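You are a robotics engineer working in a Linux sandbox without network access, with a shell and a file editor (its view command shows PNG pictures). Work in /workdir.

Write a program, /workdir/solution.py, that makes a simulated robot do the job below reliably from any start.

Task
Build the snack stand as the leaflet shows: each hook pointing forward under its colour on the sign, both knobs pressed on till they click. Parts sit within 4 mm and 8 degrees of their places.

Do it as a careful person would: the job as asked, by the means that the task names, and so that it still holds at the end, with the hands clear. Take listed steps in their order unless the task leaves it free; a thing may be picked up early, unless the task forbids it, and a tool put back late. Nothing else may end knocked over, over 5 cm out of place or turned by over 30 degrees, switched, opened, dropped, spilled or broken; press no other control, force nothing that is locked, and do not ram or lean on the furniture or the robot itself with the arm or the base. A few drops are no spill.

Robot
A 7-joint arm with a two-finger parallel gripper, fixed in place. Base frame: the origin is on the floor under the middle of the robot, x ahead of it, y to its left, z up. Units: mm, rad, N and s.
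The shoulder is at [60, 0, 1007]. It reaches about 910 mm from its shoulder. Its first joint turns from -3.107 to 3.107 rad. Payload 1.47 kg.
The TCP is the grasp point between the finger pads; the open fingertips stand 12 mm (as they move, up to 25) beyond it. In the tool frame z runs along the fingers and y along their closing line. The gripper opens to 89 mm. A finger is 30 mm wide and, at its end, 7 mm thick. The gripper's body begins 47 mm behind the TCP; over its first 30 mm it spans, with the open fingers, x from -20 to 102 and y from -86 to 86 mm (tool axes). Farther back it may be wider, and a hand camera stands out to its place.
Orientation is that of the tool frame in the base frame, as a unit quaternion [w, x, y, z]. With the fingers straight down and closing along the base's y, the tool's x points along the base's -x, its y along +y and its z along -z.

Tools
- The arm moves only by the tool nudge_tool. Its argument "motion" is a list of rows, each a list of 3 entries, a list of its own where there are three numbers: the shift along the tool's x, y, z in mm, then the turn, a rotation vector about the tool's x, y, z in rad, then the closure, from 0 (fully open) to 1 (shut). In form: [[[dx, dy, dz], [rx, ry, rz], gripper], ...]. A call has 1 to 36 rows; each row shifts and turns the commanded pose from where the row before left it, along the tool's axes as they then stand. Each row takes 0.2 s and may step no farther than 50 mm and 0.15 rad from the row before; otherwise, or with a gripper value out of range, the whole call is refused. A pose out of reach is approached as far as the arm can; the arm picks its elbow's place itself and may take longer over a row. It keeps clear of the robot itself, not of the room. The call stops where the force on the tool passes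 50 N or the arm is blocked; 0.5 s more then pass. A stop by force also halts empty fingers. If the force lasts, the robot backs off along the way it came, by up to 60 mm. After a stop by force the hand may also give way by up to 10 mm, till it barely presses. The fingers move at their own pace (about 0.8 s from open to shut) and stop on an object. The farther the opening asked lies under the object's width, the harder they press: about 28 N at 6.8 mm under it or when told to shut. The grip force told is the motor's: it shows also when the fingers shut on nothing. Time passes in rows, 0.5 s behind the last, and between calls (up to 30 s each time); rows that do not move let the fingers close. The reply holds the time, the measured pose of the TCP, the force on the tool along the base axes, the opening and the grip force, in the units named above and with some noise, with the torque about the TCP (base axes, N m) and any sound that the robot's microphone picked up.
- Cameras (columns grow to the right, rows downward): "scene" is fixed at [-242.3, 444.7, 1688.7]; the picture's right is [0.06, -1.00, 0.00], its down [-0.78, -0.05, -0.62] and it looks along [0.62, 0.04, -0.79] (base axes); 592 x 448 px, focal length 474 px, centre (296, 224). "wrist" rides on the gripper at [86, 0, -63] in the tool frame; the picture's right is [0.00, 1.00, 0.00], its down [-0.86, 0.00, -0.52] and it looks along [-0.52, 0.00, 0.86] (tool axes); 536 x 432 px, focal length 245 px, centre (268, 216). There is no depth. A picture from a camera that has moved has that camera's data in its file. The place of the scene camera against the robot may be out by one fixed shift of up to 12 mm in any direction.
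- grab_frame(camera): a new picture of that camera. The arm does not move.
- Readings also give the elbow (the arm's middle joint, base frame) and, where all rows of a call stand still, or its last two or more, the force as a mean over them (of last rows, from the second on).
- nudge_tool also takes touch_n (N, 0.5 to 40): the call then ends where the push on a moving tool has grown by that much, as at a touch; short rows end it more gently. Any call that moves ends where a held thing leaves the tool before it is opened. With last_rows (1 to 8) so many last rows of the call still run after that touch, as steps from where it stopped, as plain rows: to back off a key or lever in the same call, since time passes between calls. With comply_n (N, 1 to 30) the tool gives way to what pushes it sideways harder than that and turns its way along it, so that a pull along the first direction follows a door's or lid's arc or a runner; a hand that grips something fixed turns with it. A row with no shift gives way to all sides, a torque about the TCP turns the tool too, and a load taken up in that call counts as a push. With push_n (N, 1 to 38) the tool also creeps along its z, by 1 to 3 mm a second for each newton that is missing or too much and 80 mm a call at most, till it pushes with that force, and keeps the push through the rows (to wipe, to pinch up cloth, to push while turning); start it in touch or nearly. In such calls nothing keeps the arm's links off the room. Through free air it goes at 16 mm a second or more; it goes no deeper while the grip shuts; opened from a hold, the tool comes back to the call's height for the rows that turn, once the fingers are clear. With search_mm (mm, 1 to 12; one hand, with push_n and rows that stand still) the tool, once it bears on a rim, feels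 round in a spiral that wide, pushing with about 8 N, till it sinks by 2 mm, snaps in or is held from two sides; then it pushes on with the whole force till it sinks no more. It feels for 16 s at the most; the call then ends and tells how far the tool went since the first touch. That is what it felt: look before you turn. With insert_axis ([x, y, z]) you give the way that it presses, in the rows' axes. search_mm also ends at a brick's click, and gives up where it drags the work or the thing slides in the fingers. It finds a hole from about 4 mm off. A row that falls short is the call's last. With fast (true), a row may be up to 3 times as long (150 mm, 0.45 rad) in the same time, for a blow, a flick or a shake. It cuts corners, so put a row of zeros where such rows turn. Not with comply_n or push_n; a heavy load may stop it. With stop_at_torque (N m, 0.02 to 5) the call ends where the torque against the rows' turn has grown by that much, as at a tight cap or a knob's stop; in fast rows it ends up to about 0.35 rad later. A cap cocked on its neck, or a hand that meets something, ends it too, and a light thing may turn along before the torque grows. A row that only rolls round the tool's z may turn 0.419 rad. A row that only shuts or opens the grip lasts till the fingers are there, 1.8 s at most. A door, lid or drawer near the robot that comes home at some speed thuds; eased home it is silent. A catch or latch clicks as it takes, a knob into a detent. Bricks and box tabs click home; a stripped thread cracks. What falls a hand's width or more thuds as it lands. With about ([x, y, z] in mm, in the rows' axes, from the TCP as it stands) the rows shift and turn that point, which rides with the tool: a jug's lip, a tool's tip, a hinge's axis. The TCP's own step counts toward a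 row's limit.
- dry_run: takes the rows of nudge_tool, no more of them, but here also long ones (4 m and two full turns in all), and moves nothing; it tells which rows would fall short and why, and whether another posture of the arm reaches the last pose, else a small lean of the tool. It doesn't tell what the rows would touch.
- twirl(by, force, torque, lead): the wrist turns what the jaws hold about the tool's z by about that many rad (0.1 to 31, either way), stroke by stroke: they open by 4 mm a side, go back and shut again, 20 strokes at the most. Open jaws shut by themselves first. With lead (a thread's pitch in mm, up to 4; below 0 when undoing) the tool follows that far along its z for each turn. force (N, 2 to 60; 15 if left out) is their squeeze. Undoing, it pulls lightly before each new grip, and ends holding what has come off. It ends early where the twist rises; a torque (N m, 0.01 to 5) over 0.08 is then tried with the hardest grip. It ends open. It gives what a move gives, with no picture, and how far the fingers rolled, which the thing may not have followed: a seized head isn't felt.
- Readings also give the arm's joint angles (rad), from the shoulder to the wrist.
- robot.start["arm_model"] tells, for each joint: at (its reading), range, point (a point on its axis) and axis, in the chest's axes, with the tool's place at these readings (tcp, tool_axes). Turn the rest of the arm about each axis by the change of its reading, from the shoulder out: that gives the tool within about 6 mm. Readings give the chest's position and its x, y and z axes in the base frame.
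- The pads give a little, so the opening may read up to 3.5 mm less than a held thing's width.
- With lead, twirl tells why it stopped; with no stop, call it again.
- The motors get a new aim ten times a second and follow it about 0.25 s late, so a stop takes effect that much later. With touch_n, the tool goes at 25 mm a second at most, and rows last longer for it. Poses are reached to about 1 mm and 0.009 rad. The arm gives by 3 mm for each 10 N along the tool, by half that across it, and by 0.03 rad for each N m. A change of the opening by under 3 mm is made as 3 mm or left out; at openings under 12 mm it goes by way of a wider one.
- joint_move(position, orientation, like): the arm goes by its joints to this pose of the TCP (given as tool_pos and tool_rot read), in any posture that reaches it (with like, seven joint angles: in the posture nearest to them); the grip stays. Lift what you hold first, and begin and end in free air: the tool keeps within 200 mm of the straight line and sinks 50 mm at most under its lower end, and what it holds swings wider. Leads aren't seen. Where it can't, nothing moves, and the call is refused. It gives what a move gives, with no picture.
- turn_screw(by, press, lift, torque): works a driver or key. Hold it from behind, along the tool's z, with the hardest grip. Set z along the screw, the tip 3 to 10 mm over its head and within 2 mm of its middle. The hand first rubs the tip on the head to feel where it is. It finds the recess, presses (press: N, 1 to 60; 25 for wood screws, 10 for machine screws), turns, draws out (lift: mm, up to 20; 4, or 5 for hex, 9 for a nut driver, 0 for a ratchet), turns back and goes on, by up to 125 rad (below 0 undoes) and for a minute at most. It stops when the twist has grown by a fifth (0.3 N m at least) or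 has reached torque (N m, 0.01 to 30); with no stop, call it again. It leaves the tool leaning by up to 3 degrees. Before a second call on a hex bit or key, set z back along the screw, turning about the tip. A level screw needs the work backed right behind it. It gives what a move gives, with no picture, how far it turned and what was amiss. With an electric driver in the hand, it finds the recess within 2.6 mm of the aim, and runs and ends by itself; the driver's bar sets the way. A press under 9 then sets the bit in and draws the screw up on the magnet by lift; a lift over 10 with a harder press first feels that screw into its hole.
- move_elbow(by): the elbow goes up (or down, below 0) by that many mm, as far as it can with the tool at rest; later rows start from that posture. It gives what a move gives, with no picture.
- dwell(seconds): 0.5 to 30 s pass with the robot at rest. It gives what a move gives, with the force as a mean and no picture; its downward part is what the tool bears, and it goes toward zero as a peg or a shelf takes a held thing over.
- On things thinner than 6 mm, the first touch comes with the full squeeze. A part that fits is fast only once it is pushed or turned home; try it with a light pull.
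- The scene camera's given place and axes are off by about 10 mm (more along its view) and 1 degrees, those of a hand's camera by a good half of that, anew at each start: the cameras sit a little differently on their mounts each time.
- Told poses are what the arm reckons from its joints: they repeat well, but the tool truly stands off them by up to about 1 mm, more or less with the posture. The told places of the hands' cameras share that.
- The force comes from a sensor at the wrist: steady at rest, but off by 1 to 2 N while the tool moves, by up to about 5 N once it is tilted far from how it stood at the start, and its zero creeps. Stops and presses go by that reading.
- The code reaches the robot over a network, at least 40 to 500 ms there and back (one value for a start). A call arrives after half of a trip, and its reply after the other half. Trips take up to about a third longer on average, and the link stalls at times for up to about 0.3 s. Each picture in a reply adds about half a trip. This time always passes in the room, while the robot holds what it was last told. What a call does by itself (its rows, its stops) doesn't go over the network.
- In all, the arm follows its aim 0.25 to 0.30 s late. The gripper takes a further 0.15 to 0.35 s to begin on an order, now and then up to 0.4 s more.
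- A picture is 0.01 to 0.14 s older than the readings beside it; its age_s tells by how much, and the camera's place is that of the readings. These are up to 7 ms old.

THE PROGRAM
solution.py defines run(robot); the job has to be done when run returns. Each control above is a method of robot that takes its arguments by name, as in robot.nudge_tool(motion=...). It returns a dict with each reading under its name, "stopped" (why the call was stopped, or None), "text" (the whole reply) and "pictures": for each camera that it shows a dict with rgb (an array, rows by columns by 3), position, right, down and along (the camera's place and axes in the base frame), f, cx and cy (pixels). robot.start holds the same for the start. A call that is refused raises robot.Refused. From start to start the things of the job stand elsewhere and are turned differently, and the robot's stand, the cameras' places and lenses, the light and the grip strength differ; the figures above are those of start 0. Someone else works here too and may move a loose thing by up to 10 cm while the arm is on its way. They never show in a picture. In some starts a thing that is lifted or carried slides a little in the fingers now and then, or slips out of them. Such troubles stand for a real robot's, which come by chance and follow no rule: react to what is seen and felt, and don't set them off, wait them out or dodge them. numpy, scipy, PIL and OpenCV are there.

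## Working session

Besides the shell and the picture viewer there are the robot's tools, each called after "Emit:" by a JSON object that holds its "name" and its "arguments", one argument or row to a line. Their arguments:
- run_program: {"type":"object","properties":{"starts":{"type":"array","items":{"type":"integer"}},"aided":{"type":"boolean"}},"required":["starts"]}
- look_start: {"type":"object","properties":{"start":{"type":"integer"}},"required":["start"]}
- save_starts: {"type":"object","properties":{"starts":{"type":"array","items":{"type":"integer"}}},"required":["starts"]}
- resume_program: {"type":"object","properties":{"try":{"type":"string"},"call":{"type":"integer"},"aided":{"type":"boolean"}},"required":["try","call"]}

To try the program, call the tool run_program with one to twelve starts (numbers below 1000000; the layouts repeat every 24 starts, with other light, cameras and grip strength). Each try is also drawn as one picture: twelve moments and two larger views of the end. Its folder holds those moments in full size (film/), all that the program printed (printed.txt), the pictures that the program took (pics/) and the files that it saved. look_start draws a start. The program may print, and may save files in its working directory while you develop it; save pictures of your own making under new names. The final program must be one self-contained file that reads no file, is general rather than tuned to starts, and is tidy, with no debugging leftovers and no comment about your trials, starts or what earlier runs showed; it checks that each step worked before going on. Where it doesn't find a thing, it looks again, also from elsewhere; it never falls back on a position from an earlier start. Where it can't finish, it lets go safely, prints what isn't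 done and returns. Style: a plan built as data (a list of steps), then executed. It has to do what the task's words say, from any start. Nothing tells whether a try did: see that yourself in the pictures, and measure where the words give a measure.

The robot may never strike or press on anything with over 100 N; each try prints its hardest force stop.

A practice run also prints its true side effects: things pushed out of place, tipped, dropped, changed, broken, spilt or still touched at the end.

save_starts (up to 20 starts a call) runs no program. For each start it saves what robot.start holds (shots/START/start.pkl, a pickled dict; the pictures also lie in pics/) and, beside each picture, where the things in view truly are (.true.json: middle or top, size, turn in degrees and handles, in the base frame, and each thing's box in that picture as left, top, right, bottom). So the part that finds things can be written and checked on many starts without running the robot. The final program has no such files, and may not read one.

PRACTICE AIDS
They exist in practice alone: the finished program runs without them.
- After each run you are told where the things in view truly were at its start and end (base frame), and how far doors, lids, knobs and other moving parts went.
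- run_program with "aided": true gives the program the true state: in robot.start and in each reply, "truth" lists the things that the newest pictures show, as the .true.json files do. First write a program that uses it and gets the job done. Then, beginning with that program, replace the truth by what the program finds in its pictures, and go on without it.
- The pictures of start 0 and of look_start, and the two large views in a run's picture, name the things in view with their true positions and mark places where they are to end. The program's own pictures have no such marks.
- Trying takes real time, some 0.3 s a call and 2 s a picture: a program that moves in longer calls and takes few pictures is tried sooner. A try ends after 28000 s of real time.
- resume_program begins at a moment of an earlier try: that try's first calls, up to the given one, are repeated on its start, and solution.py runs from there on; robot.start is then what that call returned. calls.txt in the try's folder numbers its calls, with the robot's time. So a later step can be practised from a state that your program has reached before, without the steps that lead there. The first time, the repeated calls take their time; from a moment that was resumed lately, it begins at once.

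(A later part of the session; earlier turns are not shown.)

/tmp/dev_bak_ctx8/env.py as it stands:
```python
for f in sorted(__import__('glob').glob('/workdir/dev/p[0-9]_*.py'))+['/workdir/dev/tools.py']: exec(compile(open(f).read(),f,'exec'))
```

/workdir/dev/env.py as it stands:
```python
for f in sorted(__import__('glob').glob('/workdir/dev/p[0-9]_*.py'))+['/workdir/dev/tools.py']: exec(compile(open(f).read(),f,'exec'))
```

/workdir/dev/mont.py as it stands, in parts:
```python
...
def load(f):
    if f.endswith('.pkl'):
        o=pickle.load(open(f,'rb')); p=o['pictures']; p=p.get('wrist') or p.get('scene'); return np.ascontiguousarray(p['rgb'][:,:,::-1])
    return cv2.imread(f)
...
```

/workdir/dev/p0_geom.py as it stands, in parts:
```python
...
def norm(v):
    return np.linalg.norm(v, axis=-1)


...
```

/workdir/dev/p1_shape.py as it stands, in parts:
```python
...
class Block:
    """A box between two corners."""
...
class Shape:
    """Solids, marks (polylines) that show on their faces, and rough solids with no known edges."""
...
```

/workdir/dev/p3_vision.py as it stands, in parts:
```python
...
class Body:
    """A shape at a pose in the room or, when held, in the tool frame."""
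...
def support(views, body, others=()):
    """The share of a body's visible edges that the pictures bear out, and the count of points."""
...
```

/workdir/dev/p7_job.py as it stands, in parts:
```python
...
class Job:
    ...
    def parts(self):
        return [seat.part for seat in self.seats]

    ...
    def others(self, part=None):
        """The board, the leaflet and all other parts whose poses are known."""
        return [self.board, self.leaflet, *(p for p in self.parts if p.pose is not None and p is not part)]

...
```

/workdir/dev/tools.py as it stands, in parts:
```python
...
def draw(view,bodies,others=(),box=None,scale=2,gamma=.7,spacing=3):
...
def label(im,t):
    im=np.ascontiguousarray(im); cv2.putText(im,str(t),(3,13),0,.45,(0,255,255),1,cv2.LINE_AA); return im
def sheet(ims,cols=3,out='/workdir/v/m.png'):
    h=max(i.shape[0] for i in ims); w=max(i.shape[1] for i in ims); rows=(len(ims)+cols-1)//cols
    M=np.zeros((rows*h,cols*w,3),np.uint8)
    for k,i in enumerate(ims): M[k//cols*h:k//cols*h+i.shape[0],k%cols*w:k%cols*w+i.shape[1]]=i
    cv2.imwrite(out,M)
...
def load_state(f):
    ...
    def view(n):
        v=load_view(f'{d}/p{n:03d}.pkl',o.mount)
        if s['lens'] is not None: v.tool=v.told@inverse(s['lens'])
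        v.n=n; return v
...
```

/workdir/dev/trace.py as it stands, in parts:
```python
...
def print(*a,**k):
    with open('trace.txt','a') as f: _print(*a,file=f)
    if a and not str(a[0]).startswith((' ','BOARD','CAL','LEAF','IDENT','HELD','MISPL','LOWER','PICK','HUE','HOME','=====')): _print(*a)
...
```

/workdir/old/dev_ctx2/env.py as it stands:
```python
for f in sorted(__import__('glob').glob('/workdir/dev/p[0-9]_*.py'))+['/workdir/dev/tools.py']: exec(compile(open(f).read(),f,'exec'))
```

```bash
cd /workdir; sed -n '/find the parts/,/IDENT rail/p' runs/022_start11/trace.txt | cut -c1-150 | grep -v nudge | head -50; for r in runs/019_* runs/020_* runs/018_*; do grep -H "left the tool\|HELD.*off \([4-9]\|[1-9][0-9]\)\." $r/trace.txt | cut -c1-210; done
```

```text
===== find the parts call 34 cpu 10
  #36 picture wrist
  #38 picture wrist
      refit rail 0.60/362 [-86.5, -160.3, -2.8] [1448, -8, 9]
      refit rail 0.60/362 [-86.5, -160.3, -2.8] [1448, -8, 9]
      refit rail 0.60/362 [-86.5, -160.3, -2.8] [1448, -8, 9]
      refit rail 0.59/279 [-24.7, -188.6, -8.8] [-21, 2411, 1997]
      refit rail 0.59/259 [16.8, -188.6, -7.8] [-39, 2393, 2002]
      refit rail 0.54/265 [-59.6, -167.2, -13.1] [1362, -2, 7]
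      refit rail 0.48/399 [-100.7, -180.8, 9.4] [-13, -1776, -2586]
      refit rail 0.25/364 [-105.8, -172.3, -5.6] [32, -45, 2933]
      refit rail 0.57/326 [-86.0, -182.2, -1.6] [-3, 2348, 2087]
      refit rail 0.57/326 [-86.0, -182.2, -1.6] [-3, 2348, 2087]
      refit rail 0.56/249 [-25.9, -167.2, -13.2] [1364, -15, 20]
      refit rail 0.59/255 [17.3, -166.9, -11.7] [1391, -23, 28]
      refit rail 0.54/263 [-60.9, -188.7, -8.6] [-9, 2436, 1980]
      refit rail 0.48/399 [-101.3, -160.2, 18.1] [1943, 2, -3]
      refit rail 0.24/363 [-105.7, -171.8, -4.6] [35, 12, -205]
IDENT rail True [-86.5, -160.3, -2.8] [1448, -8, 9] [0.6, 0.59] | est-true [263.7, -40.0, -12.4] true [-350.0, -131.0, 11.0] yaw -52.0 tilt 0
runs/019_start1/trace.txt:HELD post off 4.0 vs grip [ 2.81  0.07 -1.87] [-3.86 -1.38 -2.18] 0.28/48 | est-true [0.8, 0.8, 2.0] true [125.0, 49.0, 187.0] yaw -29.0 tilt 0
runs/019_start1/trace.txt:HELD rail off 7.9 vs grip [-1.98  0.07  0.25] [-1.82 39.   -0.54] 0.44/116 | est-true [1.4, 0.3, 1.4] true [1.0, 49.0, 291.0] yaw -45.0 tilt 4
runs/019_start1/trace.txt:HELD rail off 5.0 vs grip [-3.09  0.    0.48] [-3.3  63.69 -0.92] 0.50/117 | est-true [1.4, 0.4, 0.0] true [-1.0, 100.0, 293.0] yaw -45.0 tilt 2
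runs/019_start12/trace.txt:HELD post off 13.3 vs grip [ 4.95 -0.24 -0.67] [ -4.89 -49.18  -0.32] 0.42/133 | est-true [0.7, -1.0, 1.8] true [-126.0, 51.0, 184.0] yaw -135.0 tilt 0
runs/019_start12/trace.txt:HELD post off 15.2 vs grip [ 0.49  0.4  -0.49] [1.63 3.92 0.05] 0.53/136 | est-true [0.8, -0.1, 1.3] true [-125.0, 101.0, 184.0] yaw -135.0 tilt 3
runs/019_start12/trace.txt:HELD hook off 5.9 vs grip [-2.27  0.71 -0.69] [11.01 67.62  0.5 ] 0.54/225 | est-true [0.6, -0.1, -1.5] true [-1.0, 5.0, 218.0] yaw -90.0 tilt 2
runs/019_start17/trace.txt:  #61 nudge22  t=154.2 p=[298.5, 351.3, 794.0] F=[-0.3, -0.2, -0.3] M=[0.04, -0.04, -0.01] o=0.0/20.0 q=[0.6, 0.2, 0.4, 2.4, -0.1, 0.6, -1.3] ez=1288 stopped in row 22: the held thing
runs/019_start17/trace.txt:secure the knobs: stopped in row 22: the held thing left the tool; the commanded pose is now the measured one
runs/019_start17/trace.txt:HELD hook off 6.1 vs grip [-2.15 -1.03  5.37] [-27.48  34.48 -15.3 ] 0.53/210 | est-true [0.8, 1.9, -0.8] true [-80.0, 53.0, 217.0] yaw -45.0 tilt 1
runs/019_start17/trace.txt:HELD knob off 4.4 vs grip [ 2.06 -2.15  0.03] [-76.3  -38.87   6.26] 0.72/93 | est-true [-0.4, 0.3, 1.3] true [-2.0, -81.0, 26.0] yaw 110.0 tilt 176
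runs/019_start17/trace.txt:HELD knob off 13.1 vs grip [-7.61 -1.38  5.85] [ -74.17 -186.86  -14.68] 0.22/69 | est-true [14.8, 0.6, 7.1] true [-4.0, -81.0, 15.0] yaw 4.0 tilt 179
runs/019_start17/trace.txt:HELD knob off 5.5 vs grip [ 4.6  -1.09 -0.41] [-20.59 -35.44   2.19] 0.63/94 | est-true [0.1, -0.1, 0.2] true [-5.0, -80.0, 28.0] yaw 12.0 tilt 178
runs/019_start17/trace.txt:HELD knob off 4.8 vs grip [ 3.97 -0.56 -1.66] [  0.05 -28.31 -11.77] 0.60/92 | est-true [1.6, 1.1, -0.0] true [-0.0, -77.0, 29.0] yaw -108.0 tilt 179
runs/019_start18/trace.txt:HELD hook off 5.2 vs grip [-2.21 -0.08  0.11] [ 4.01 60.1   8.34] 0.50/208 | est-true [0.4, 0.8, -2.3] true [-0.0, 5.0, 219.0] yaw -45.0 tilt 1
runs/019_start18/trace.txt:HELD hook off 4.1 vs grip [-1.53  0.08  0.06] [ -2.61  49.96 -12.92] 0.43/197 | est-true [-0.1, 1.7, -0.4] true [78.0, 3.0, 216.0] yaw -45.0 tilt 1
runs/019_start18/trace.txt:HELD sign off 4.3 vs grip [ 0.18 -0.35  1.59] [ 6.74 10.61  4.02] 0.61/157 | est-true [-0.5, 0.4, -2.2] true [-0.0, 50.0, 320.0] yaw -45.0 tilt 0
runs/019_start2/trace.txt:HELD post off 4.7 vs grip [-2.76  0.52  2.71] [2.69 2.36 0.67] 0.46/100 | est-true [-0.1, -1.7, -4.3] true [126.0, 100.0, 185.0] yaw -76.0 tilt 0
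runs/019_start2/trace.txt:HELD sign off 6.6 vs grip [0.26 0.26 0.31] [-21.89 -17.57   0.43] 0.68/144 | est-true [0.2, 0.3, 0.0] true [-0.0, 101.0, 319.0] yaw -90.0 tilt 1
runs/019_start22/trace.txt:  #127 nudge12  t=276.6 p=[510.8, 362.6, 1050.4] F=[0.7, 0.4, -0.2] M=[-0.06, 0.1, 0.03] o=0.0/21.3 q=[0.7, 0.2, 0.0, 1.7, -0.0, 1.1, 0.0] ez=1289 stopped in row 5: the held thing lef
runs/019_start22/trace.txt:fit the left post: stopped in row 5: the held thing left the tool; the commanded pose is now the measured one
runs/019_start22/trace.txt:HELD post off 17.1 vs grip [ 0.7   0.38 -0.16] [ -0.05 -46.03   2.06] 0.49/68 | est-true [1.5, -0.3, -0.3] true [-129.0, 45.0, 185.0] yaw -123.0 tilt 3
runs/019_start22/trace.txt:HELD post off 15.4 vs grip [0.6  0.99 0.36] [ 0.01 -6.22 -4.01] 0.47/68 | est-true [4.1, 3.7, 0.3] true [-127.0, 100.0, 185.0] yaw -123.0 tilt 0
runs/019_start22/trace.txt:HELD post off 15.3 vs grip [ 0.74  0.36 -0.18] [  0.08 -47.19  -1.52] 0.52/65 | est-true [-0.0, -0.4, -0.9] true [79.0, -24.0, 76.0] yaw 48.0 tilt 90
runs/019_start22/trace.txt:  #237 nudge12 {'touch_n': 12} t=455.8 p=[398.7, 391.1, 814.3] F=[0.1, 0.5, -0.4] M=[-0.07, 0.0, 0.0] o=0.0/22.8 q=[0.8, 0.4, 0.2, 2.0, -0.3, 0.8, -1.3] ez=1259 stopped in row 7: the 
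runs/019_start22/trace.txt:fit the left post: stopped in row 7: the held thing left the tool; the commanded pose is now the measured one
runs/019_start23/trace.txt:HELD post off 10.5 vs grip [-9.26 -0.74  6.71] [-2.26 34.99  0.12] 0.53/129 | est-true [0.3, -5.1, -6.5] true [127.0, 100.0, 186.0] yaw -75.0 tilt 0
runs/019_start23/trace.txt:HELD post off 4.0 vs grip [-9.61 -0.88  6.94] [-8.01 25.    0.4 ] 0.51/128 | est-true [0.6, -5.5, -5.7] true [125.0, 105.0, 192.0] yaw -75.0 tilt 3
runs/019_start23/trace.txt:HELD post off 6.3 vs grip [-9.62 -0.9   7.17] [-6.77  7.77  0.37] 0.51/128 | est-true [0.7, -5.4, -6.4] true [125.0, 104.0, 192.0] yaw -75.0 tilt 3
runs/019_start23/trace.txt:HELD rail off 5.6 vs grip [-0.95 -0.08 -0.31] [-2.77 31.61  1.2 ] 0.54/106 | est-true [-1.6, 1.0, -3.7] true [3.0, 49.0, 297.0] yaw -90.0 tilt 0
runs/019_start23/trace.txt:HELD hook off 4.2 vs grip [-1.84  0.38 -0.58] [19.7  40.16  6.79] 0.53/192 | est-true [-1.2, 1.4, -2.2] true [-77.0, 4.0, 223.0] yaw -90.0 tilt 1
runs/019_start23/trace.txt:HELD hook off 5.9 vs grip [-0.36 -1.04  1.1 ] [-32.32  71.93  -3.48] 0.50/209 | est-true [0.1, 1.6, -3.1] true [-1.0, 3.0, 220.0] yaw -90.0 tilt 1
runs/019_start23/trace.txt:HELD hook off 4.7 vs grip [-2.4   0.24 -0.38] [15.1  40.61  8.77] 0.51/170 | est-true [-1.9, 1.5, -2.6] true [78.0, 4.0, 220.0] yaw -90.0 tilt 1
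runs/019_start23/trace.txt:HELD sign off 7.1 vs grip [-0.57  0.06 -0.05] [  0.76 -30.94  -1.37] 0.75/129 | est-true [-0.2, 1.2, 1.1] true [2.0, 50.0, 319.0] yaw -90.0 tilt 0
runs/019_start4/trace.txt:HELD rail off 6.6 vs grip [-0.64  0.34 -0.07] [ 8.24 36.56 -1.4 ] 0.48/130 | est-true [-0.9, -0.4, 1.2] true [1.0, 50.0, 292.0] yaw 135.0 tilt 2
runs/019_start4/trace.txt:HELD hook off 4.0 vs grip [-2.24  0.45  0.16] [11.78 28.19 14.97] 0.50/185 | est-true [-1.0, -0.8, -1.7] true [78.0, 4.0, 220.0] yaw -45.0 tilt 1
runs/019_start4/trace.txt:HELD hook off 9.7 vs grip [-0.22  0.96 -2.87] [ -7.5  119.42  29.13] 0.50/166 | est-true [1.9, -1.6, 2.6] true [79.0, 56.0, 220.0] yaw -44.0 tilt 3
runs/019_start4/trace.txt:HELD hook off 10.7 vs grip [-0.27  1.46  0.57] [-22.54   1.12  15.68] 0.47/125 | est-true [-0.1, -2.8, -0.2] true [76.0, 57.0, 216.0] yaw -43.0 tilt 8
runs/019_start4/trace.txt:HELD hook off 5.9 vs grip [-1.52  0.7   1.93] [21.94 53.53 15.64] 0.47/170 | est-true [-0.4, -0.4, -0.4] true [78.0, 57.0, 217.0] yaw -44.0 tilt 1
runs/019_start4/trace.txt:HELD knob off 4.7 vs grip [ 2.73  0.76 -3.19] [12.98 37.31 11.28] 0.53/88 | est-true [0.0, -5.0, 3.7] true [123.0, 53.0, 298.0] yaw -154.0 tilt 1
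runs/019_start6/trace.txt:HELD knob off 6.4 vs grip [ 4.18 -0.89 -3.76] [-14.85  47.96  -8.47] 0.48/80 | est-true [0.0, -3.6, 4.4] true [123.0, 50.0, 298.0] yaw -131.0 tilt 0
runs/019_start6/trace.txt:HELD knob off 6.8 vs grip [ 1.03 -0.91 -0.64] [ -4.91  -8.52 -20.17] 0.48/80 | est-true [1.0, -0.5, -0.5] true [-3.0, -78.0, 23.0] yaw -128.0 tilt 92
runs/019_start6/trace.txt:HELD knob off 6.0 vs grip [ 3.71 -0.85 -3.72] [ -8.46  45.08 -18.72] 0.47/79 | est-true [-0.4, -3.1, 3.9] true [123.0, 48.0, 297.0] yaw -132.0 tilt 1
runs/019_start6/trace.txt:HELD knob off 6.1 vs grip [ 0.49 -0.85 -0.92] [  5.98   2.72 -32.76] 0.43/79 | est-true [-0.6, -1.3, 0.6] true [125.0, 104.0, 292.0] yaw -128.0 tilt 3
runs/019_start7/trace.txt:HELD post off 6.6 vs grip [1.1  0.22 0.48] [-0.41 14.7  -0.2 ] 0.41/118 | est-true [0.0, 0.9, -0.8] true [-126.0, 53.0, 185.0] yaw -7.0 tilt 0
runs/019_start7/trace.txt:HELD post off 5.4 vs grip [1.69 0.87 0.5 ] [9.2  0.92 2.28] 0.41/113 | est-true [0.5, -0.5, -0.1] true [-125.0, 100.0, 187.0] yaw -7.0 tilt 1
runs/019_start7/trace.txt:  #255 nudge9  t=504.1 p=[470.9, 278.4, 962.8] F=[-0.3, 0.2, 0.0] M=[-0.05, -0.03, -0.02] o=0.0/19.3 q=[0.7, 0.1, -0.1, 2.0, 0.0, 1.1, 1.4] ez=1294 heard: thud stopped in row 8: the he
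runs/019_start7/trace.txt:fit the right hook: stopped in row 8: the held thing left the tool; the commanded pose is now the measured one
runs/020_start14/trace.txt:HELD post off 4.4 vs grip [ 0.74 -0.69  0.29] [-9.89 -9.54 -5.84] 0.19/61 | est-true [1.6, -1.7, -1.2] true [124.0, 50.0, 186.0] yaw -29.0 tilt 0
runs/020_start14/trace.txt:HELD post off 4.3 vs grip [-0.32  0.7  -0.01] [-2.58  4.01 -1.39] 0.34/56 | est-true [1.7, -1.7, -0.8] true [124.0, 102.0, 185.0] yaw -28.0 tilt 1
runs/020_start14/trace.txt:HELD hook off 6.3 vs grip [-1.95  1.33  1.25] [11.15 70.28 -5.28] 0.56/234 | est-true [0.9, -0.5, 0.1] true [-79.0, 3.0, 216.0] yaw -45.0 tilt 2
runs/020_start14/trace.txt:HELD hook off 5.3 vs grip [-1.36  1.44  0.47] [10.24 62.44  1.49] 0.58/227 | est-true [0.8, 0.6, -0.8] true [0.0, 3.0, 218.0] yaw -45.0 tilt 2
runs/020_start17/trace.txt:HELD hook off 4.3 vs grip [-1.32 -1.17 -1.04] [-38.69  21.07  -4.29] 0.54/209 | est-true [1.0, 1.7, -0.1] true [76.0, 4.0, 218.0] yaw -45.0 tilt 2
runs/020_start17/trace.txt:HELD hook off 4.1 vs grip [-0.67 -0.88 -0.75] [  0.62 -25.07  14.54] 0.46/150 | est-true [0.0, 2.3, -2.6] true [78.0, 54.0, 217.0] yaw -45.0 tilt 2
runs/020_start22/trace.txt:HELD post off 4.3 vs grip [-0.43  0.52 -0.26] [ 4.32 -8.59  1.16] 0.47/105 | est-true [0.0, -1.3, -1.3] true [-124.0, 102.0, 185.0] yaw -8.0 tilt 0
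runs/020_start22/trace.txt:HELD hook off 5.7 vs grip [0.35 0.99 3.37] [ 8.   35.44  6.47] 0.51/227 | est-true [-0.0, -0.3, -1.6] true [-77.0, 4.0, 214.0] yaw -45.0 tilt 1
runs/020_start22/trace.txt:HELD hook off 4.1 vs grip [-0.57  0.31  1.06] [-13.92  45.59  15.96] 0.42/221 | est-true [-0.6, 0.3, -2.2] true [78.0, 4.0, 221.0] yaw -45.0 tilt 2
runs/020_start5/trace.txt:HELD post off 19.0 vs grip [-0.94  0.24 -0.66] [ -8.36 -47.65  -5.3 ] 0.26/60 | est-true [-1.1, -7.2, -0.8] true [125.0, 50.0, 183.0] yaw -28.0 tilt 1
runs/020_start5/trace.txt:HELD post off 23.5 vs grip [ 0.27 -0.09  0.28] [ 0.86 11.28  0.57] 0.46/65 | est-true [-0.4, 1.2, -1.3] true [126.0, 107.0, 185.0] yaw -28.0 tilt 4
runs/020_start5/trace.txt:HELD rail off 4.6 vs grip [ 0.42 -0.56 -0.22] [-7.53 23.18 -2.19] 0.44/116 | est-true [-0.3, -0.3, -1.5] true [-1.0, 48.0, 298.0] yaw -45.0 tilt 0
runs/020_start5/trace.txt:HELD hook off 4.3 vs grip [-1.28 -1.48  0.83] [-26.16  34.94   0.88] 0.36/231 | est-true [-0.9, 1.1, -0.9] true [-1.0, 6.0, 218.0] yaw -45.0 tilt 2
runs/020_start5/trace.txt:HELD hook off 5.4 vs grip [-2.47 -1.15  0.14] [-12.56  50.17  12.85] 0.35/229 | est-true [-2.8, 1.2, -1.3] true [79.0, 5.0, 217.0] yaw -45.0 tilt 2
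runs/020_start5/trace.txt:HELD sign off 5.2 vs grip [ 0.23 -0.83  0.58] [ -5.1  -25.64   3.07] 0.67/122 | est-true [0.6, -0.7, 1.1] true [1.0, 50.0, 321.0] yaw -45.0 tilt 0
runs/020_start8/trace.txt:HELD rail off 4.4 vs grip [ 0.04  0.06 -0.46] [-4.31 25.52 -0.96] 0.51/112 | est-true [-0.4, 0.9, 0.6] true [-0.0, 48.0, 293.0] yaw -45.0 tilt 0
runs/020_start9/trace.txt:HELD hook off 4.5 vs grip [-0.71 -0.52  2.19] [ 2.49 34.49 14.45] 0.46/197 | est-true [0.7, 2.1, 0.6] true [78.0, 4.0, 217.0] yaw -45.0 tilt 1
runs/018_start0/trace.txt:HELD post off 4.6 vs grip [-0.83 -0.94 -0.31] [-8.11 13.02 -4.59] 0.41/49 | est-true [0.4, -1.5, -1.0] true [124.0, 51.0, 185.0] yaw -29.0 tilt 0
runs/018_start0/trace.txt:HELD rail off 9.8 vs grip [7.01 0.86 1.49] [  0.94 -20.01  -3.49] 0.60/73 | est-true [-5.1, -0.5, -0.9] true [-2.0, 54.0, 294.0] yaw 135.0 tilt 0
runs/018_start0/trace.txt:HELD hook off 4.5 vs grip [-1.73 -0.18  0.17] [ -3.24  53.61 -10.24] 0.43/179 | est-true [0.5, -0.5, -0.9] true [-1.0, 6.0, 220.0] yaw -45.0 tilt 0
runs/018_start17/trace.txt:HELD rail off 4.4 vs grip [ 0.64 -0.68  1.32] [-13.74 -16.16   3.76] 0.62/84 | est-true [1.1, 0.8, -2.8] true [-2.0, 49.0, 295.0] yaw -45.0 tilt 0
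runs/018_start17/trace.txt:HELD hook off 4.0 vs grip [-1.36 -1.13  0.22] [-35.74  24.16  -4.6 ] 0.53/211 | est-true [0.7, 1.5, -1.1] true [-2.0, 4.0, 219.0] yaw -45.0 tilt 2
runs/018_start17/trace.txt:  #368 nudge17  t=723.5 p=[249.3, 369.7, 901.5] F=[-0.9, 0.5, 1.0] M=[-0.13, -0.06, -0.11] o=0.0/22.3 q=[0.9, -0.3, 0.2, 2.9, -0.1, -0.1, -0.2] ez=1301 stopped in row 8: the held thin
runs/018_start17/trace.txt:fit the left knob: stopped in row 8: the held thing left the tool; the commanded pose is now the measured one
runs/018_start19/trace.txt:HELD rail off 6.9 vs grip [ 1.34 -0.3   2.83] [  5.83 -28.     2.04] 0.76/87 | est-true [-1.7, 0.0, -4.3] true [1.0, 51.0, 297.0] yaw -90.0 tilt 0
runs/018_start19/trace.txt:HELD rail off 7.9 vs grip [ 6.87 -0.33  5.31] [  7.85 -42.7    2.47] 0.74/95 | est-true [-6.5, -0.2, -3.8] true [1.0, 101.0, 298.0] yaw -90.0 tilt 2
runs/018_start19/trace.txt:  #260 nudge9  t=534.6 p=[453.7, -32.8, 920.3] F=[0.0, -0.3, -0.1] M=[0.06, -0.04, 0.0] o=0.0/23.2 q=[-0.3, -0.2, 0.2, 2.4, 0.1, 0.9, 1.4] ez=1304 heard: thud stopped in row 5: the he
runs/018_start19/trace.txt:fit the middle hook: stopped in row 5: the held thing left the tool; the commanded pose is now the measured one
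runs/018_start19/trace.txt:HELD hook off 4.3 vs grip [-1.66 -0.37  1.78] [ -6.76  35.74 -10.56] 0.60/236 | est-true [-1.4, 0.7, -1.5] true [0.0, 5.0, 219.0] yaw -90.0 tilt 0
runs/018_start19/trace.txt:HELD sign off 7.0 vs grip [ 0.13  0.38 -0.22] [-18.96 -25.21  -7.41] 0.69/143 | est-true [-1.0, 1.0, 0.1] true [1.0, 51.0, 322.0] yaw -90.0 tilt 1
runs/018_start3/trace.txt:HELD hook off 6.2 vs grip [-3.06  0.38 -0.37] [24.21 56.14 11.53] 0.49/177 | est-true [-2.6, 0.4, -3.6] true [-78.0, 5.0, 219.0] yaw -45.0 tilt 1
runs/018_start3/trace.txt:HELD hook off 5.9 vs grip [-2.54 -0.34 -0.55] [ 7.91 63.85 -3.44] 0.46/183 | est-true [-1.2, 0.2, -1.2] true [0.0, 6.0, 217.0] yaw -45.0 tilt 1
runs/018_start3/trace.txt:HELD hook off 5.4 vs grip [-2.24 -0.58 -0.15] [ 0.71 61.21  4.92] 0.47/198 | est-true [-1.4, 0.4, -1.2] true [79.0, 5.0, 218.0] yaw -45.0 tilt 1
runs/018_start3/trace.txt:HELD knob off 6.9 vs grip [ 3.16  0.12 -4.92] [18.7  77.48 -0.97] 0.42/86 | est-true [-1.4, -3.9, 3.4] true [124.0, 48.0, 297.0] yaw -136.0 tilt 1
```

```bash
cd /workdir/dev; cp -r /workdir/dev /tmp/dev_bak_ctx9; cat > /tmp/v1.py <<'E'
exec(open('/workdir/dev/env.py').read())
d='/workdir/runs/022_start11'
o=load_state(sorted(glob.glob(d+'/s03[0-9]_ident.pkl'))[0])
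ims=[draw(o.view(n),[o.board,o.parts[2]],scale=1.2) for n in (36,38)]
ov=o.raw['overview']; print(ov)
ims+=[label(draw(o.view(n),[],scale=1.2),n) for n in (ov[0],ov[-1])]
sheet(ims,2)
E
OMP_NUM_THREADS=1 python3 /tmp/v1.py; cat hist2.py
```

```text
[]
"""hist2.py RUN name: when the truth of things of that name changes"""
import sys,glob,pickle,re,numpy as np
last={}
for f in sorted(glob.glob(f'/workdir/runs/{sys.argv[1]}/p[0-9]*.pkl'),key=lambda f:int(re.search(r'/p(\d+)',f)[1])):
    o=pickle.load(open(f,'rb'))
    for name in sys.argv[2:]:
        T=[(np.round(t['centre']).astype(int).tolist(),t['yaw']) for t in o.get('truth') or [] if t['name']==name]
        if T and (name not in last or np.abs(np.subtract(T[0][0],last[name][0][0])).max()>1): print(f[-8:-4],name,T); last[name]=TTraceback (most recent call last):
  File "/tmp/v1.py", line 6, in <module>
    ims+=[label(draw(o.view(n),[],scale=1.2),n) for n in (ov[0],ov[-1])]
                                                          ~~^^^
IndexError: list index out of range
```

View /workdir/v/m.png

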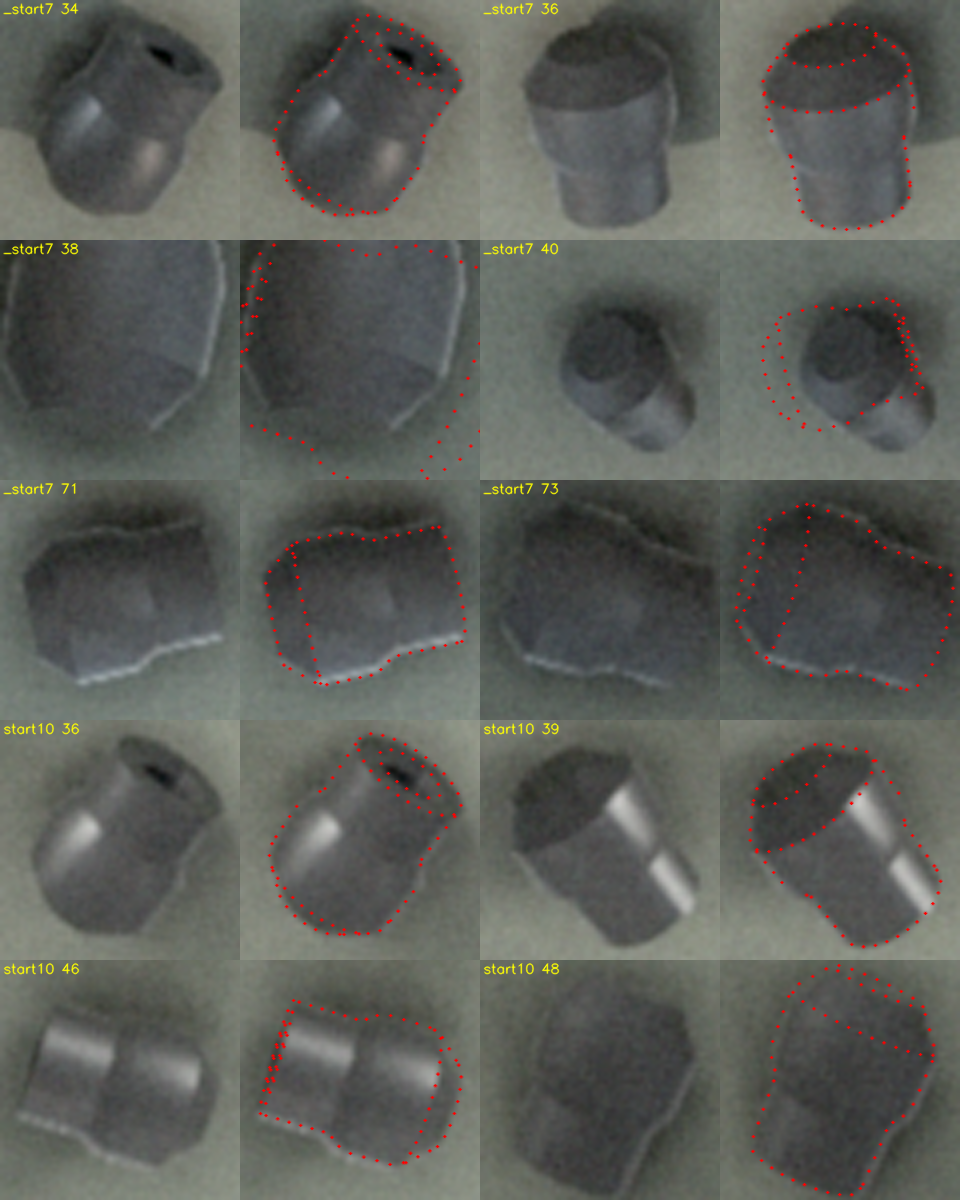

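```bash
cd /workdir/dev; cat > /tmp/v1.py <<'E'
exec(open('/workdir/dev/env.py').read())
d='/workdir/runs/022_start11'
o=load_state(sorted(glob.glob(d+'/s03[0-9]_ident.pkl'))[0])
ims=[draw(o.view(n),[o.board,o.parts[2]],scale=1.2) for n in (36,38)]
ov=load_state(glob.glob(d+'/s*_survey.pkl')[0]).raw['overview']; print(ov)
ims+=[label(draw(o.view(n),[],scale=1.2),n) for n in (ov[0],ov[-1])]
sheet(ims,2)
E
OMP_NUM_THREADS=1 python3 /tmp/v1.py
```

```text
[6, 9, 11, 15, 17, 19, 24, 28, 31]
```

View /workdir/v/m.png

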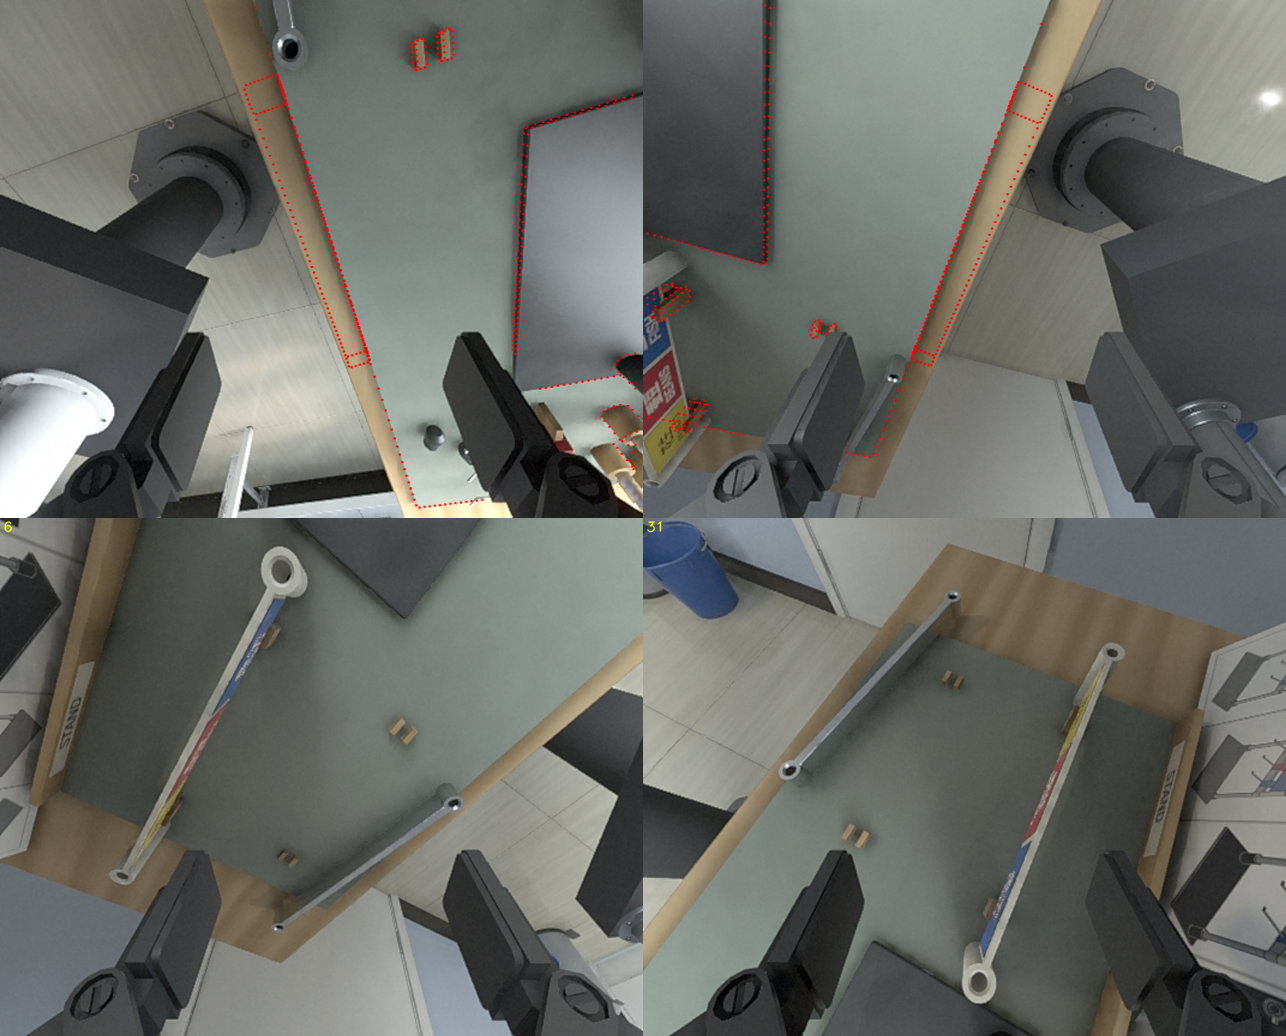

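```bash
cd /workdir/dev; cat > /tmp/v2.py <<'E'
exec(open('/workdir/dev/env.py').read())
for d in sorted(glob.glob('/workdir/runs/02[012]_start*')+glob.glob('/workdir/runs/019_start*')):
    f=glob.glob(d+'/s*_survey.pkl')
    if not f: continue
    o=load_state(f[0]); vs=[o.view(n) for n in o.raw['overview']]
    out=[]
    for name,mk,rng in (('front',lambda v:[(-450,v,-9),(450,v,-9)],np.arange(-260,-166,1.)),('left',lambda u:[(u,-150,-9),(u,150,-9)],np.arange(-750,-460,1.5)),('right',lambda u:[(u,-150,-9),(u,150,-9)],np.arange(460,750,1.5))):
        sc=[]
        for x in rng:
            b=Body(Shape([],[mk(x)],[Block((0,0,-100),(1,1,-99))]),o.board.pose)
            sc.append(support(vs[::2],b,[])[0])
        k=np.argmax(sc); out.append(f'{name} {rng[k]:.0f} ({sc[k]:.2f})')
    print(d[14:],*out,flush=True)
E
OMP_NUM_THREADS=1 timeout 560 python3 /tmp/v2.py
```

```text
019_start1 front -189 (0.79) left -597 (0.74) right 535 (0.00)
019_start12 front -189 (0.75) left -598 (0.74) right 600 (0.62)
019_start14 front -188 (0.82) left -597 (0.74) right 598 (0.28)
019_start17 front -188 (0.76) left -596 (0.76) right 460 (0.00)
019_start18 front -188 (0.78) left -476 (0.02) right 598 (0.85)
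019_start2 front -188 (0.69) left -597 (0.71) right 598 (0.40)
019_start22 front -189 (0.76) left -598 (0.75) right 613 (0.58)
019_start23 front -188 (0.76) left -513 (0.01) right 598 (0.72)
019_start4 front -189 (0.80) left -597 (0.76) right 462 (0.00)
019_start5 front -188 (0.73) left -598 (0.71) right 600 (0.64)
019_start6 front -188 (0.72) left -597 (0.76) right 614 (0.59)
019_start7 front -188 (0.77) left -600 (0.75) right 616 (0.61)
020_start10 front -189 (0.76) left -597 (0.73) right 528 (0.01)
020_start14 front -188 (0.84) left -597 (0.78) right 598 (0.28)
020_start17 front -189 (0.76) left -596 (0.76) right 462 (0.01)
020_start22 front -188 (0.76) left -598 (0.74) right 613 (0.54)
020_start5 front -188 (0.69) left -598 (0.71) right 600 (0.66)
020_start7 front -188 (0.78) left -598 (0.73) right 616 (0.61)
020_start8 front -188 (0.67) left -471 (0.03) right 598 (0.75)
020_start9 front -188 (0.76) left -598 (0.73) right 462 (0.01)
021_start10 front -189 (0.75) left -597 (0.77) right 598 (0.86)
021_start11 front -188 (0.78) left -597 (0.82) right 596 (0.85)
021_start13 front -188 (0.79) left -600 (0.84) right 474 (0.03)
021_start15 front -188 (0.68) left -597 (0.78) right 610 (0.56)
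021_start19 front -188 (0.73) left -598 (0.82) right 598 (0.76)
021_start2 front -189 (0.64) left -597 (0.76) right 600 (0.74)
021_start7 front -188 (0.72) left -598 (0.72) right 601 (0.62)
021_start8 front -188 (0.62) left -598 (0.69) right 598 (0.77)
022_start11 front -188 (0.77) left -597 (0.82) right 596 (0.86)
022_start13 front -188 (0.80) left -598 (0.84) right 474 (0.03)
022_start15 front -188 (0.67) left -597 (0.79) right 610 (0.57)
022_start16 front -188 (0.80) left -598 (0.81) right 600 (0.73)
022_start2 front -189 (0.65) left -597 (0.73) right 600 (0.73)
022_start20 front -189 (0.75) left -598 (0.64) right 460 (0.26)
```

```bash
cd /workdir/dev; cat > moves.py <<'E'
"""moves.py RUNGLOB: things whose truth changed while the hand was empty or far (candidates for 'someone moved it')"""
import sys,glob,pickle,re,numpy as np
for d in sorted(g for a in sys.argv[1:] for g in glob.glob(f'/workdir/runs/{a}')):
    fs=sorted(glob.glob(d+'/p[0-9]*.pkl'),key=lambda f:int(re.search(r'/p(\d+)',f)[1]))
    last={}
    for f in fs:
        o=pickle.load(open(f,'rb'))
        T=o.get('truth') or []
        for name in {t['name'] for t in T}:
            if name in('stand foot','work board','tray','leaflet') or name not in ('stand post','hook rail','packet hook','snack sign','end knob'):
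                c=np.array([t for t in T if t['name']==name][0]['centre'],float)
                if name in last and np.linalg.norm(c-last[name])>3 and sum(t['name']==name for t in T)==1: print(d[14:],f[-8:-4],name,(c-last[name]).round())
                last[name]=c
    print(d[14:],sorted(last),file=sys.stderr) if d.endswith('t2') else 0
E
python3 moves.py '018_*' '019_*' '020_*' '021_*' '022_*' 2>&1 | head -50
```

```text
019_start2 ['grey work board', 'left curtain', 'stand foot', 'stand leaflet']
021_start2 ['grey work board', 'left curtain', 'stand foot', 'stand leaflet']
022_start2 ['grey work board', 'left curtain', 'stand foot', 'stand leaflet']
022_start13 p119 stand foot [-137.   82.    0.]
022_start13 p119 grey work board [-138.   82.    0.]
022_start15 p406 stand foot [2. 2. 8.]
022_start15 p424 stand foot [10.  4. -6.]
022_start20 p128 stand leaflet [2. 3. 0.]
```

```bash
cd /workdir/dev; grep -v '^  #' ../runs/022_start20/trace.txt | grep -v 'CAL\|refit' | cut -c1-200 | sed -n '/fit the left post/,$p' | head -24; ls ../runs/022_start20/s*.pkl | xargs -n1 basename | tr '\n' ' '
```

```text
===== fit the left post call 63 cpu 27
IDENT post True [229.4, 109.1, 0.7] [-6, 2, -13] [0.85, 0.59] | est-true [1.9, -3.7, 0.7] true [228.0, 114.0, 131.0] yaw -45.0 tilt 0
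PICK post cost 0.1 (0, 0, 228) spot [0.0, 0.0, 8.0] tilt 0.26 -> 0.26 goal [-125.0, 100.0, 5.5] [0, 0, -1309]
fit the left post: INJECTED drop
HOME twist 0.0
IDENT post True [-6.0, -14.8, 14.1] [-2096, -248, -2096] [0.45, 0.59, 0.45, 0.47, 0.38, 0.32] | est-true [1.4, -6.9, -1.4] true [120.0, 23.0, 15.0] yaw -118.0 tilt 87
===== fit the left post call 92 cpu 35
IDENT post True [-2.8, -12.6, 12.5] [-2103, -237, -2103] [0.44, 0.39] | est-true [4.9, -6.2, -3.0] true [120.0, 23.0, 15.0] yaw -118.0 tilt 87
PICK post cost 3.5 (0, 0, 135) spot [11.0, 0.0, 21.0] tilt 0.26 -> 1.31 goal [-125.0, 100.0, 5.5] [0, 0, -1309]
IDENT post True [-1.0, -17.8, 11.2] [-2090, -259, -2090] [0.4, 0.46] | est-true [6.1, -8.6, -4.2] true [120.0, 23.0, 15.0] yaw -118.0 tilt 87
HELD post off 9.5 vs grip [-1.29 -0.01 -1.72] [  1.41 -27.44   5.84] 0.30/144 | est-true [0.0, -2.6, 2.4] true [-123.0, 49.0, 178.0] yaw -36.0 tilt 155
HELD post off 6.8 vs grip [-0.41  0.23 -1.08] [ 2.18 -5.27  8.19] 0.35/145 | est-true [-0.1, -1.8, 3.5] true [-125.0, 102.0, 182.0] yaw -35.0 tilt 157
HELD post off 3.5 vs grip [-0.86  0.28 -1.51] [  2.12 -16.33   8.53] 0.36/147 | est-true [0.3, -2.1, 2.5] true [-125.0, 102.0, 182.0] yaw -35.0 tilt 156
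HELD post off 3.9 vs grip [-0.75  0.08 -1.47] [ 2.27 -1.76  8.77] 0.37/146 | est-true [0.1, -2.2, 3.3] true [-125.0, 102.0, 182.0] yaw -35.0 tilt 157
LOWERED left -6.4 of 38 [-125.7, 100.7, -0.9] [0, 4, -1316]
IDENT post True [-280.7, 143.4, 7.6] [1868, -497, 1959] [0.64, 0.63, 0.47, 0.51, 0.66, 0.58] | est-true [2.2, -3.3, 0.8] true [-170.0, 80.0, 13.0] yaw -172.0 tilt 88
PICK post cost 3.6 (0, 0, 228) spot [0.0, 0.0, 16.0] tilt 0.21 -> 1.31 goal [-125.0, 100.0, 5.5] [0, 0, -1309]
HELD post off 3.6 vs grip [-0.62 -0.32 -0.26] [2.   5.98 7.35] 0.33/59 | est-true [1.8, -14.3, -1.1] true [-131.0, 63.0, 186.0] yaw -111.0 tilt 7
HELD post off 6.5 vs grip [-0.87 -0.25 -0.25] [  0.67 -10.99   3.03] 0.44/62 | est-true [3.1, -15.2, -2.2] true [-127.0, 114.0, 186.0] yaw -111.0 tilt 7
HELD post off 5.8 vs grip [-2.12 -0.43 -0.86] [  1.73 -23.32   7.18] 0.42/62 | est-true [3.7, -18.3, -3.6] true [-128.0, 116.0, 187.0] yaw -111.0 tilt 8
HELD post off 5.7 vs grip [-2.25 -0.45 -1.15] [  1.29 -38.08   5.56] 0.41/64 | est-true [3.9, -19.8, -4.2] true [-128.0, 118.0, 188.0] yaw -111.0 tilt 9
LOWERED left -9.1 of 38 [-124.7, 101.7, -3.6] [5, 5, -1308]
IDENT post False [4.6, 54.2, 12.5] [418, -1615, -1027] [] | est-true [-3.6, 31.3, -98.0] true [-112.0, 75.0, 110.0] yaw -128.0 tilt 36
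HOME twist 0.2
s033_survey.pkl s037_step.pkl s042_ident.pkl s048_ident.pkl s052_ident.pkl s053_step.pkl s054_step.pkl s059_ident.pkl s063_step.pkl s069_ident.pkl s092_ident.pkl s092_step.pkl s096_ident.pkl s103_ident.pkl s110_held.pkl s115_held.pkl s117_held.pkl s119_held.pkl s139_ident.pkl s149_held.pkl s153_held.pkl s155_held.pkl s157_held.pkl s182_ident.pkl s204_ident.pkl s205_step.pkl s218_ident.pkl s221_step.pkl s233_ident.pkl s242_ident.pkl s244_step.pkl s248_ident.pkl s252_step.pkl s256_ident.pkl s259_step.pkl s263_ident.pkl 
```

```bash
cd /workdir/dev; cat > /tmp/v1.py <<'E'
exec(open('/workdir/dev/env.py').read())
d='/workdir/runs/022_start20'
o=load_state(d+'/s092_ident.pkl'); vs=o.raw['views'][0]; print(vs)
ims=[label(draw(o.view(n),[o.parts[0]],o.others(o.parts[0]),scale=1.1,spacing=6),n) for n in vs[:4]]
for f in ('s110_held','s149_held'):
    o=load_state(f'{d}/{f}.pkl'); n=int(f[1:4]); ims.append(label(draw(o.view(n),[o.parts[0]],o.others(o.parts[0]),scale=1.1,spacing=6),n))
sheet(ims,3)
E
OMP_NUM_THREADS=1 python3 /tmp/v1.py;  sed -n '/INJECTED/,/IDENT/p' ../runs/022_start20/trace.txt | grep refit | head -60
```

```text
[82, 84, 86, 88, 90, 92]
      refit post 0.11/151 [224.1, 111.6, -0.4] [-8, 9, -1840]
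      refit post 0.11/151 [224.1, 111.6, -0.4] [-8, 9, -1840]
      refit post 0.11/151 [224.1, 111.6, -0.4] [-8, 9, -1840]
      refit post 0.49/170 [-4.0, -22.7, 5.6] [-2064, -294, -2071]
      refit post 0.54/211 [301.8, 58.2, -1.3] [165, -1505, 174]
      refit post 0.49/235 [340.6, 67.2, 4.8] [173, -1558, 175]
      refit post 0.42/222 [370.5, 74.6, 2.9] [176, -1553, 177]
      refit post 0.11/152 [224.2, 112.0, -0.9] [9, 6, 1287]
      refit post 0.11/152 [224.2, 112.0, -0.9] [9, 6, 1287]
      refit post 0.54/191 [248.9, 46.3, 14.0] [166, -1574, 191]
      refit post 0.43/211 [43.5, -0.2, 4.3] [-2066, -221, -2146]
      refit post 0.34/236 [85.3, 8.9, 11.8] [-2105, -242, -2115]
      refit post 0.27/228 [116.9, 15.7, 8.9] [-2105, -240, -2089]
      refit post 0.12/244 [229.9, 110.8, 0.9] [9, -14, -1826]
      refit post 0.12/244 [229.9, 110.8, 0.9] [9, -14, -1826]
      refit post 0.47/464 [301.4, 57.1, -3.1] [164, -1506, 166]
      refit post 0.48/514 [249.8, 46.4, 5.5] [156, -1518, 175]
      refit post 0.48/505 [282.3, 53.1, -1.2] [158, -1506, 172]
      refit post 0.43/553 [333.2, 66.8, 6.1] [176, -1516, 182]
      refit post 0.40/537 [359.4, 72.8, 5.9] [174, -1522, 185]
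      refit post 0.12/255 [223.4, 108.2, -1.8] [-1, 15, 1311]
      refit post 0.40/427 [45.7, 2.0, 2.9] [-2069, -213, -2148]
      refit post 0.53/495 [-5.1, -13.4, 18.2] [-2128, -244, -2072]
      refit post 0.45/417 [26.6, -3.6, 3.0] [-2071, -226, -2143]
      refit post 0.32/468 [74.8, 7.4, 4.9] [-2074, -228, -2139]
      refit post 0.32/422 [105.8, 12.1, 2.3] [-2082, -262, -2114]
      refit post 0.12/341 [229.8, 110.7, -0.8] [3, -16, -1825]
      refit post 0.12/341 [229.8, 110.7, -0.8] [3, -16, -1825]
      refit post 0.47/813 [-3.6, -12.2, 23.8] [-2141, -245, -2061]
      refit post 0.46/818 [249.9, 46.6, 6.6] [173, -1529, 162]
      refit post 0.40/858 [291.0, 58.0, 5.4] [191, -1542, 190]
      refit post 0.41/882 [333.7, 66.7, 7.8] [174, -1513, 178]
      refit post 0.30/554 [439.3, 145.4, 5.0] [40, -1563, 22]
      refit post 0.12/348 [230.3, 110.9, 0.2] [-15, -8, 1297]
      refit post 0.44/824 [250.5, 49.3, 17.3] [182, -1576, 197]
      refit post 0.47/822 [-5.3, -13.7, 18.1] [-2106, -250, -2089]
      refit post 0.39/703 [34.5, -2.2, 2.9] [-2047, -229, -2159]
      refit post 0.31/723 [73.9, 6.2, 4.1] [-2031, -231, -2162]
      refit post 0.35/535 [174.5, 140.4, 4.2] [-2226, -40, -2196]
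```

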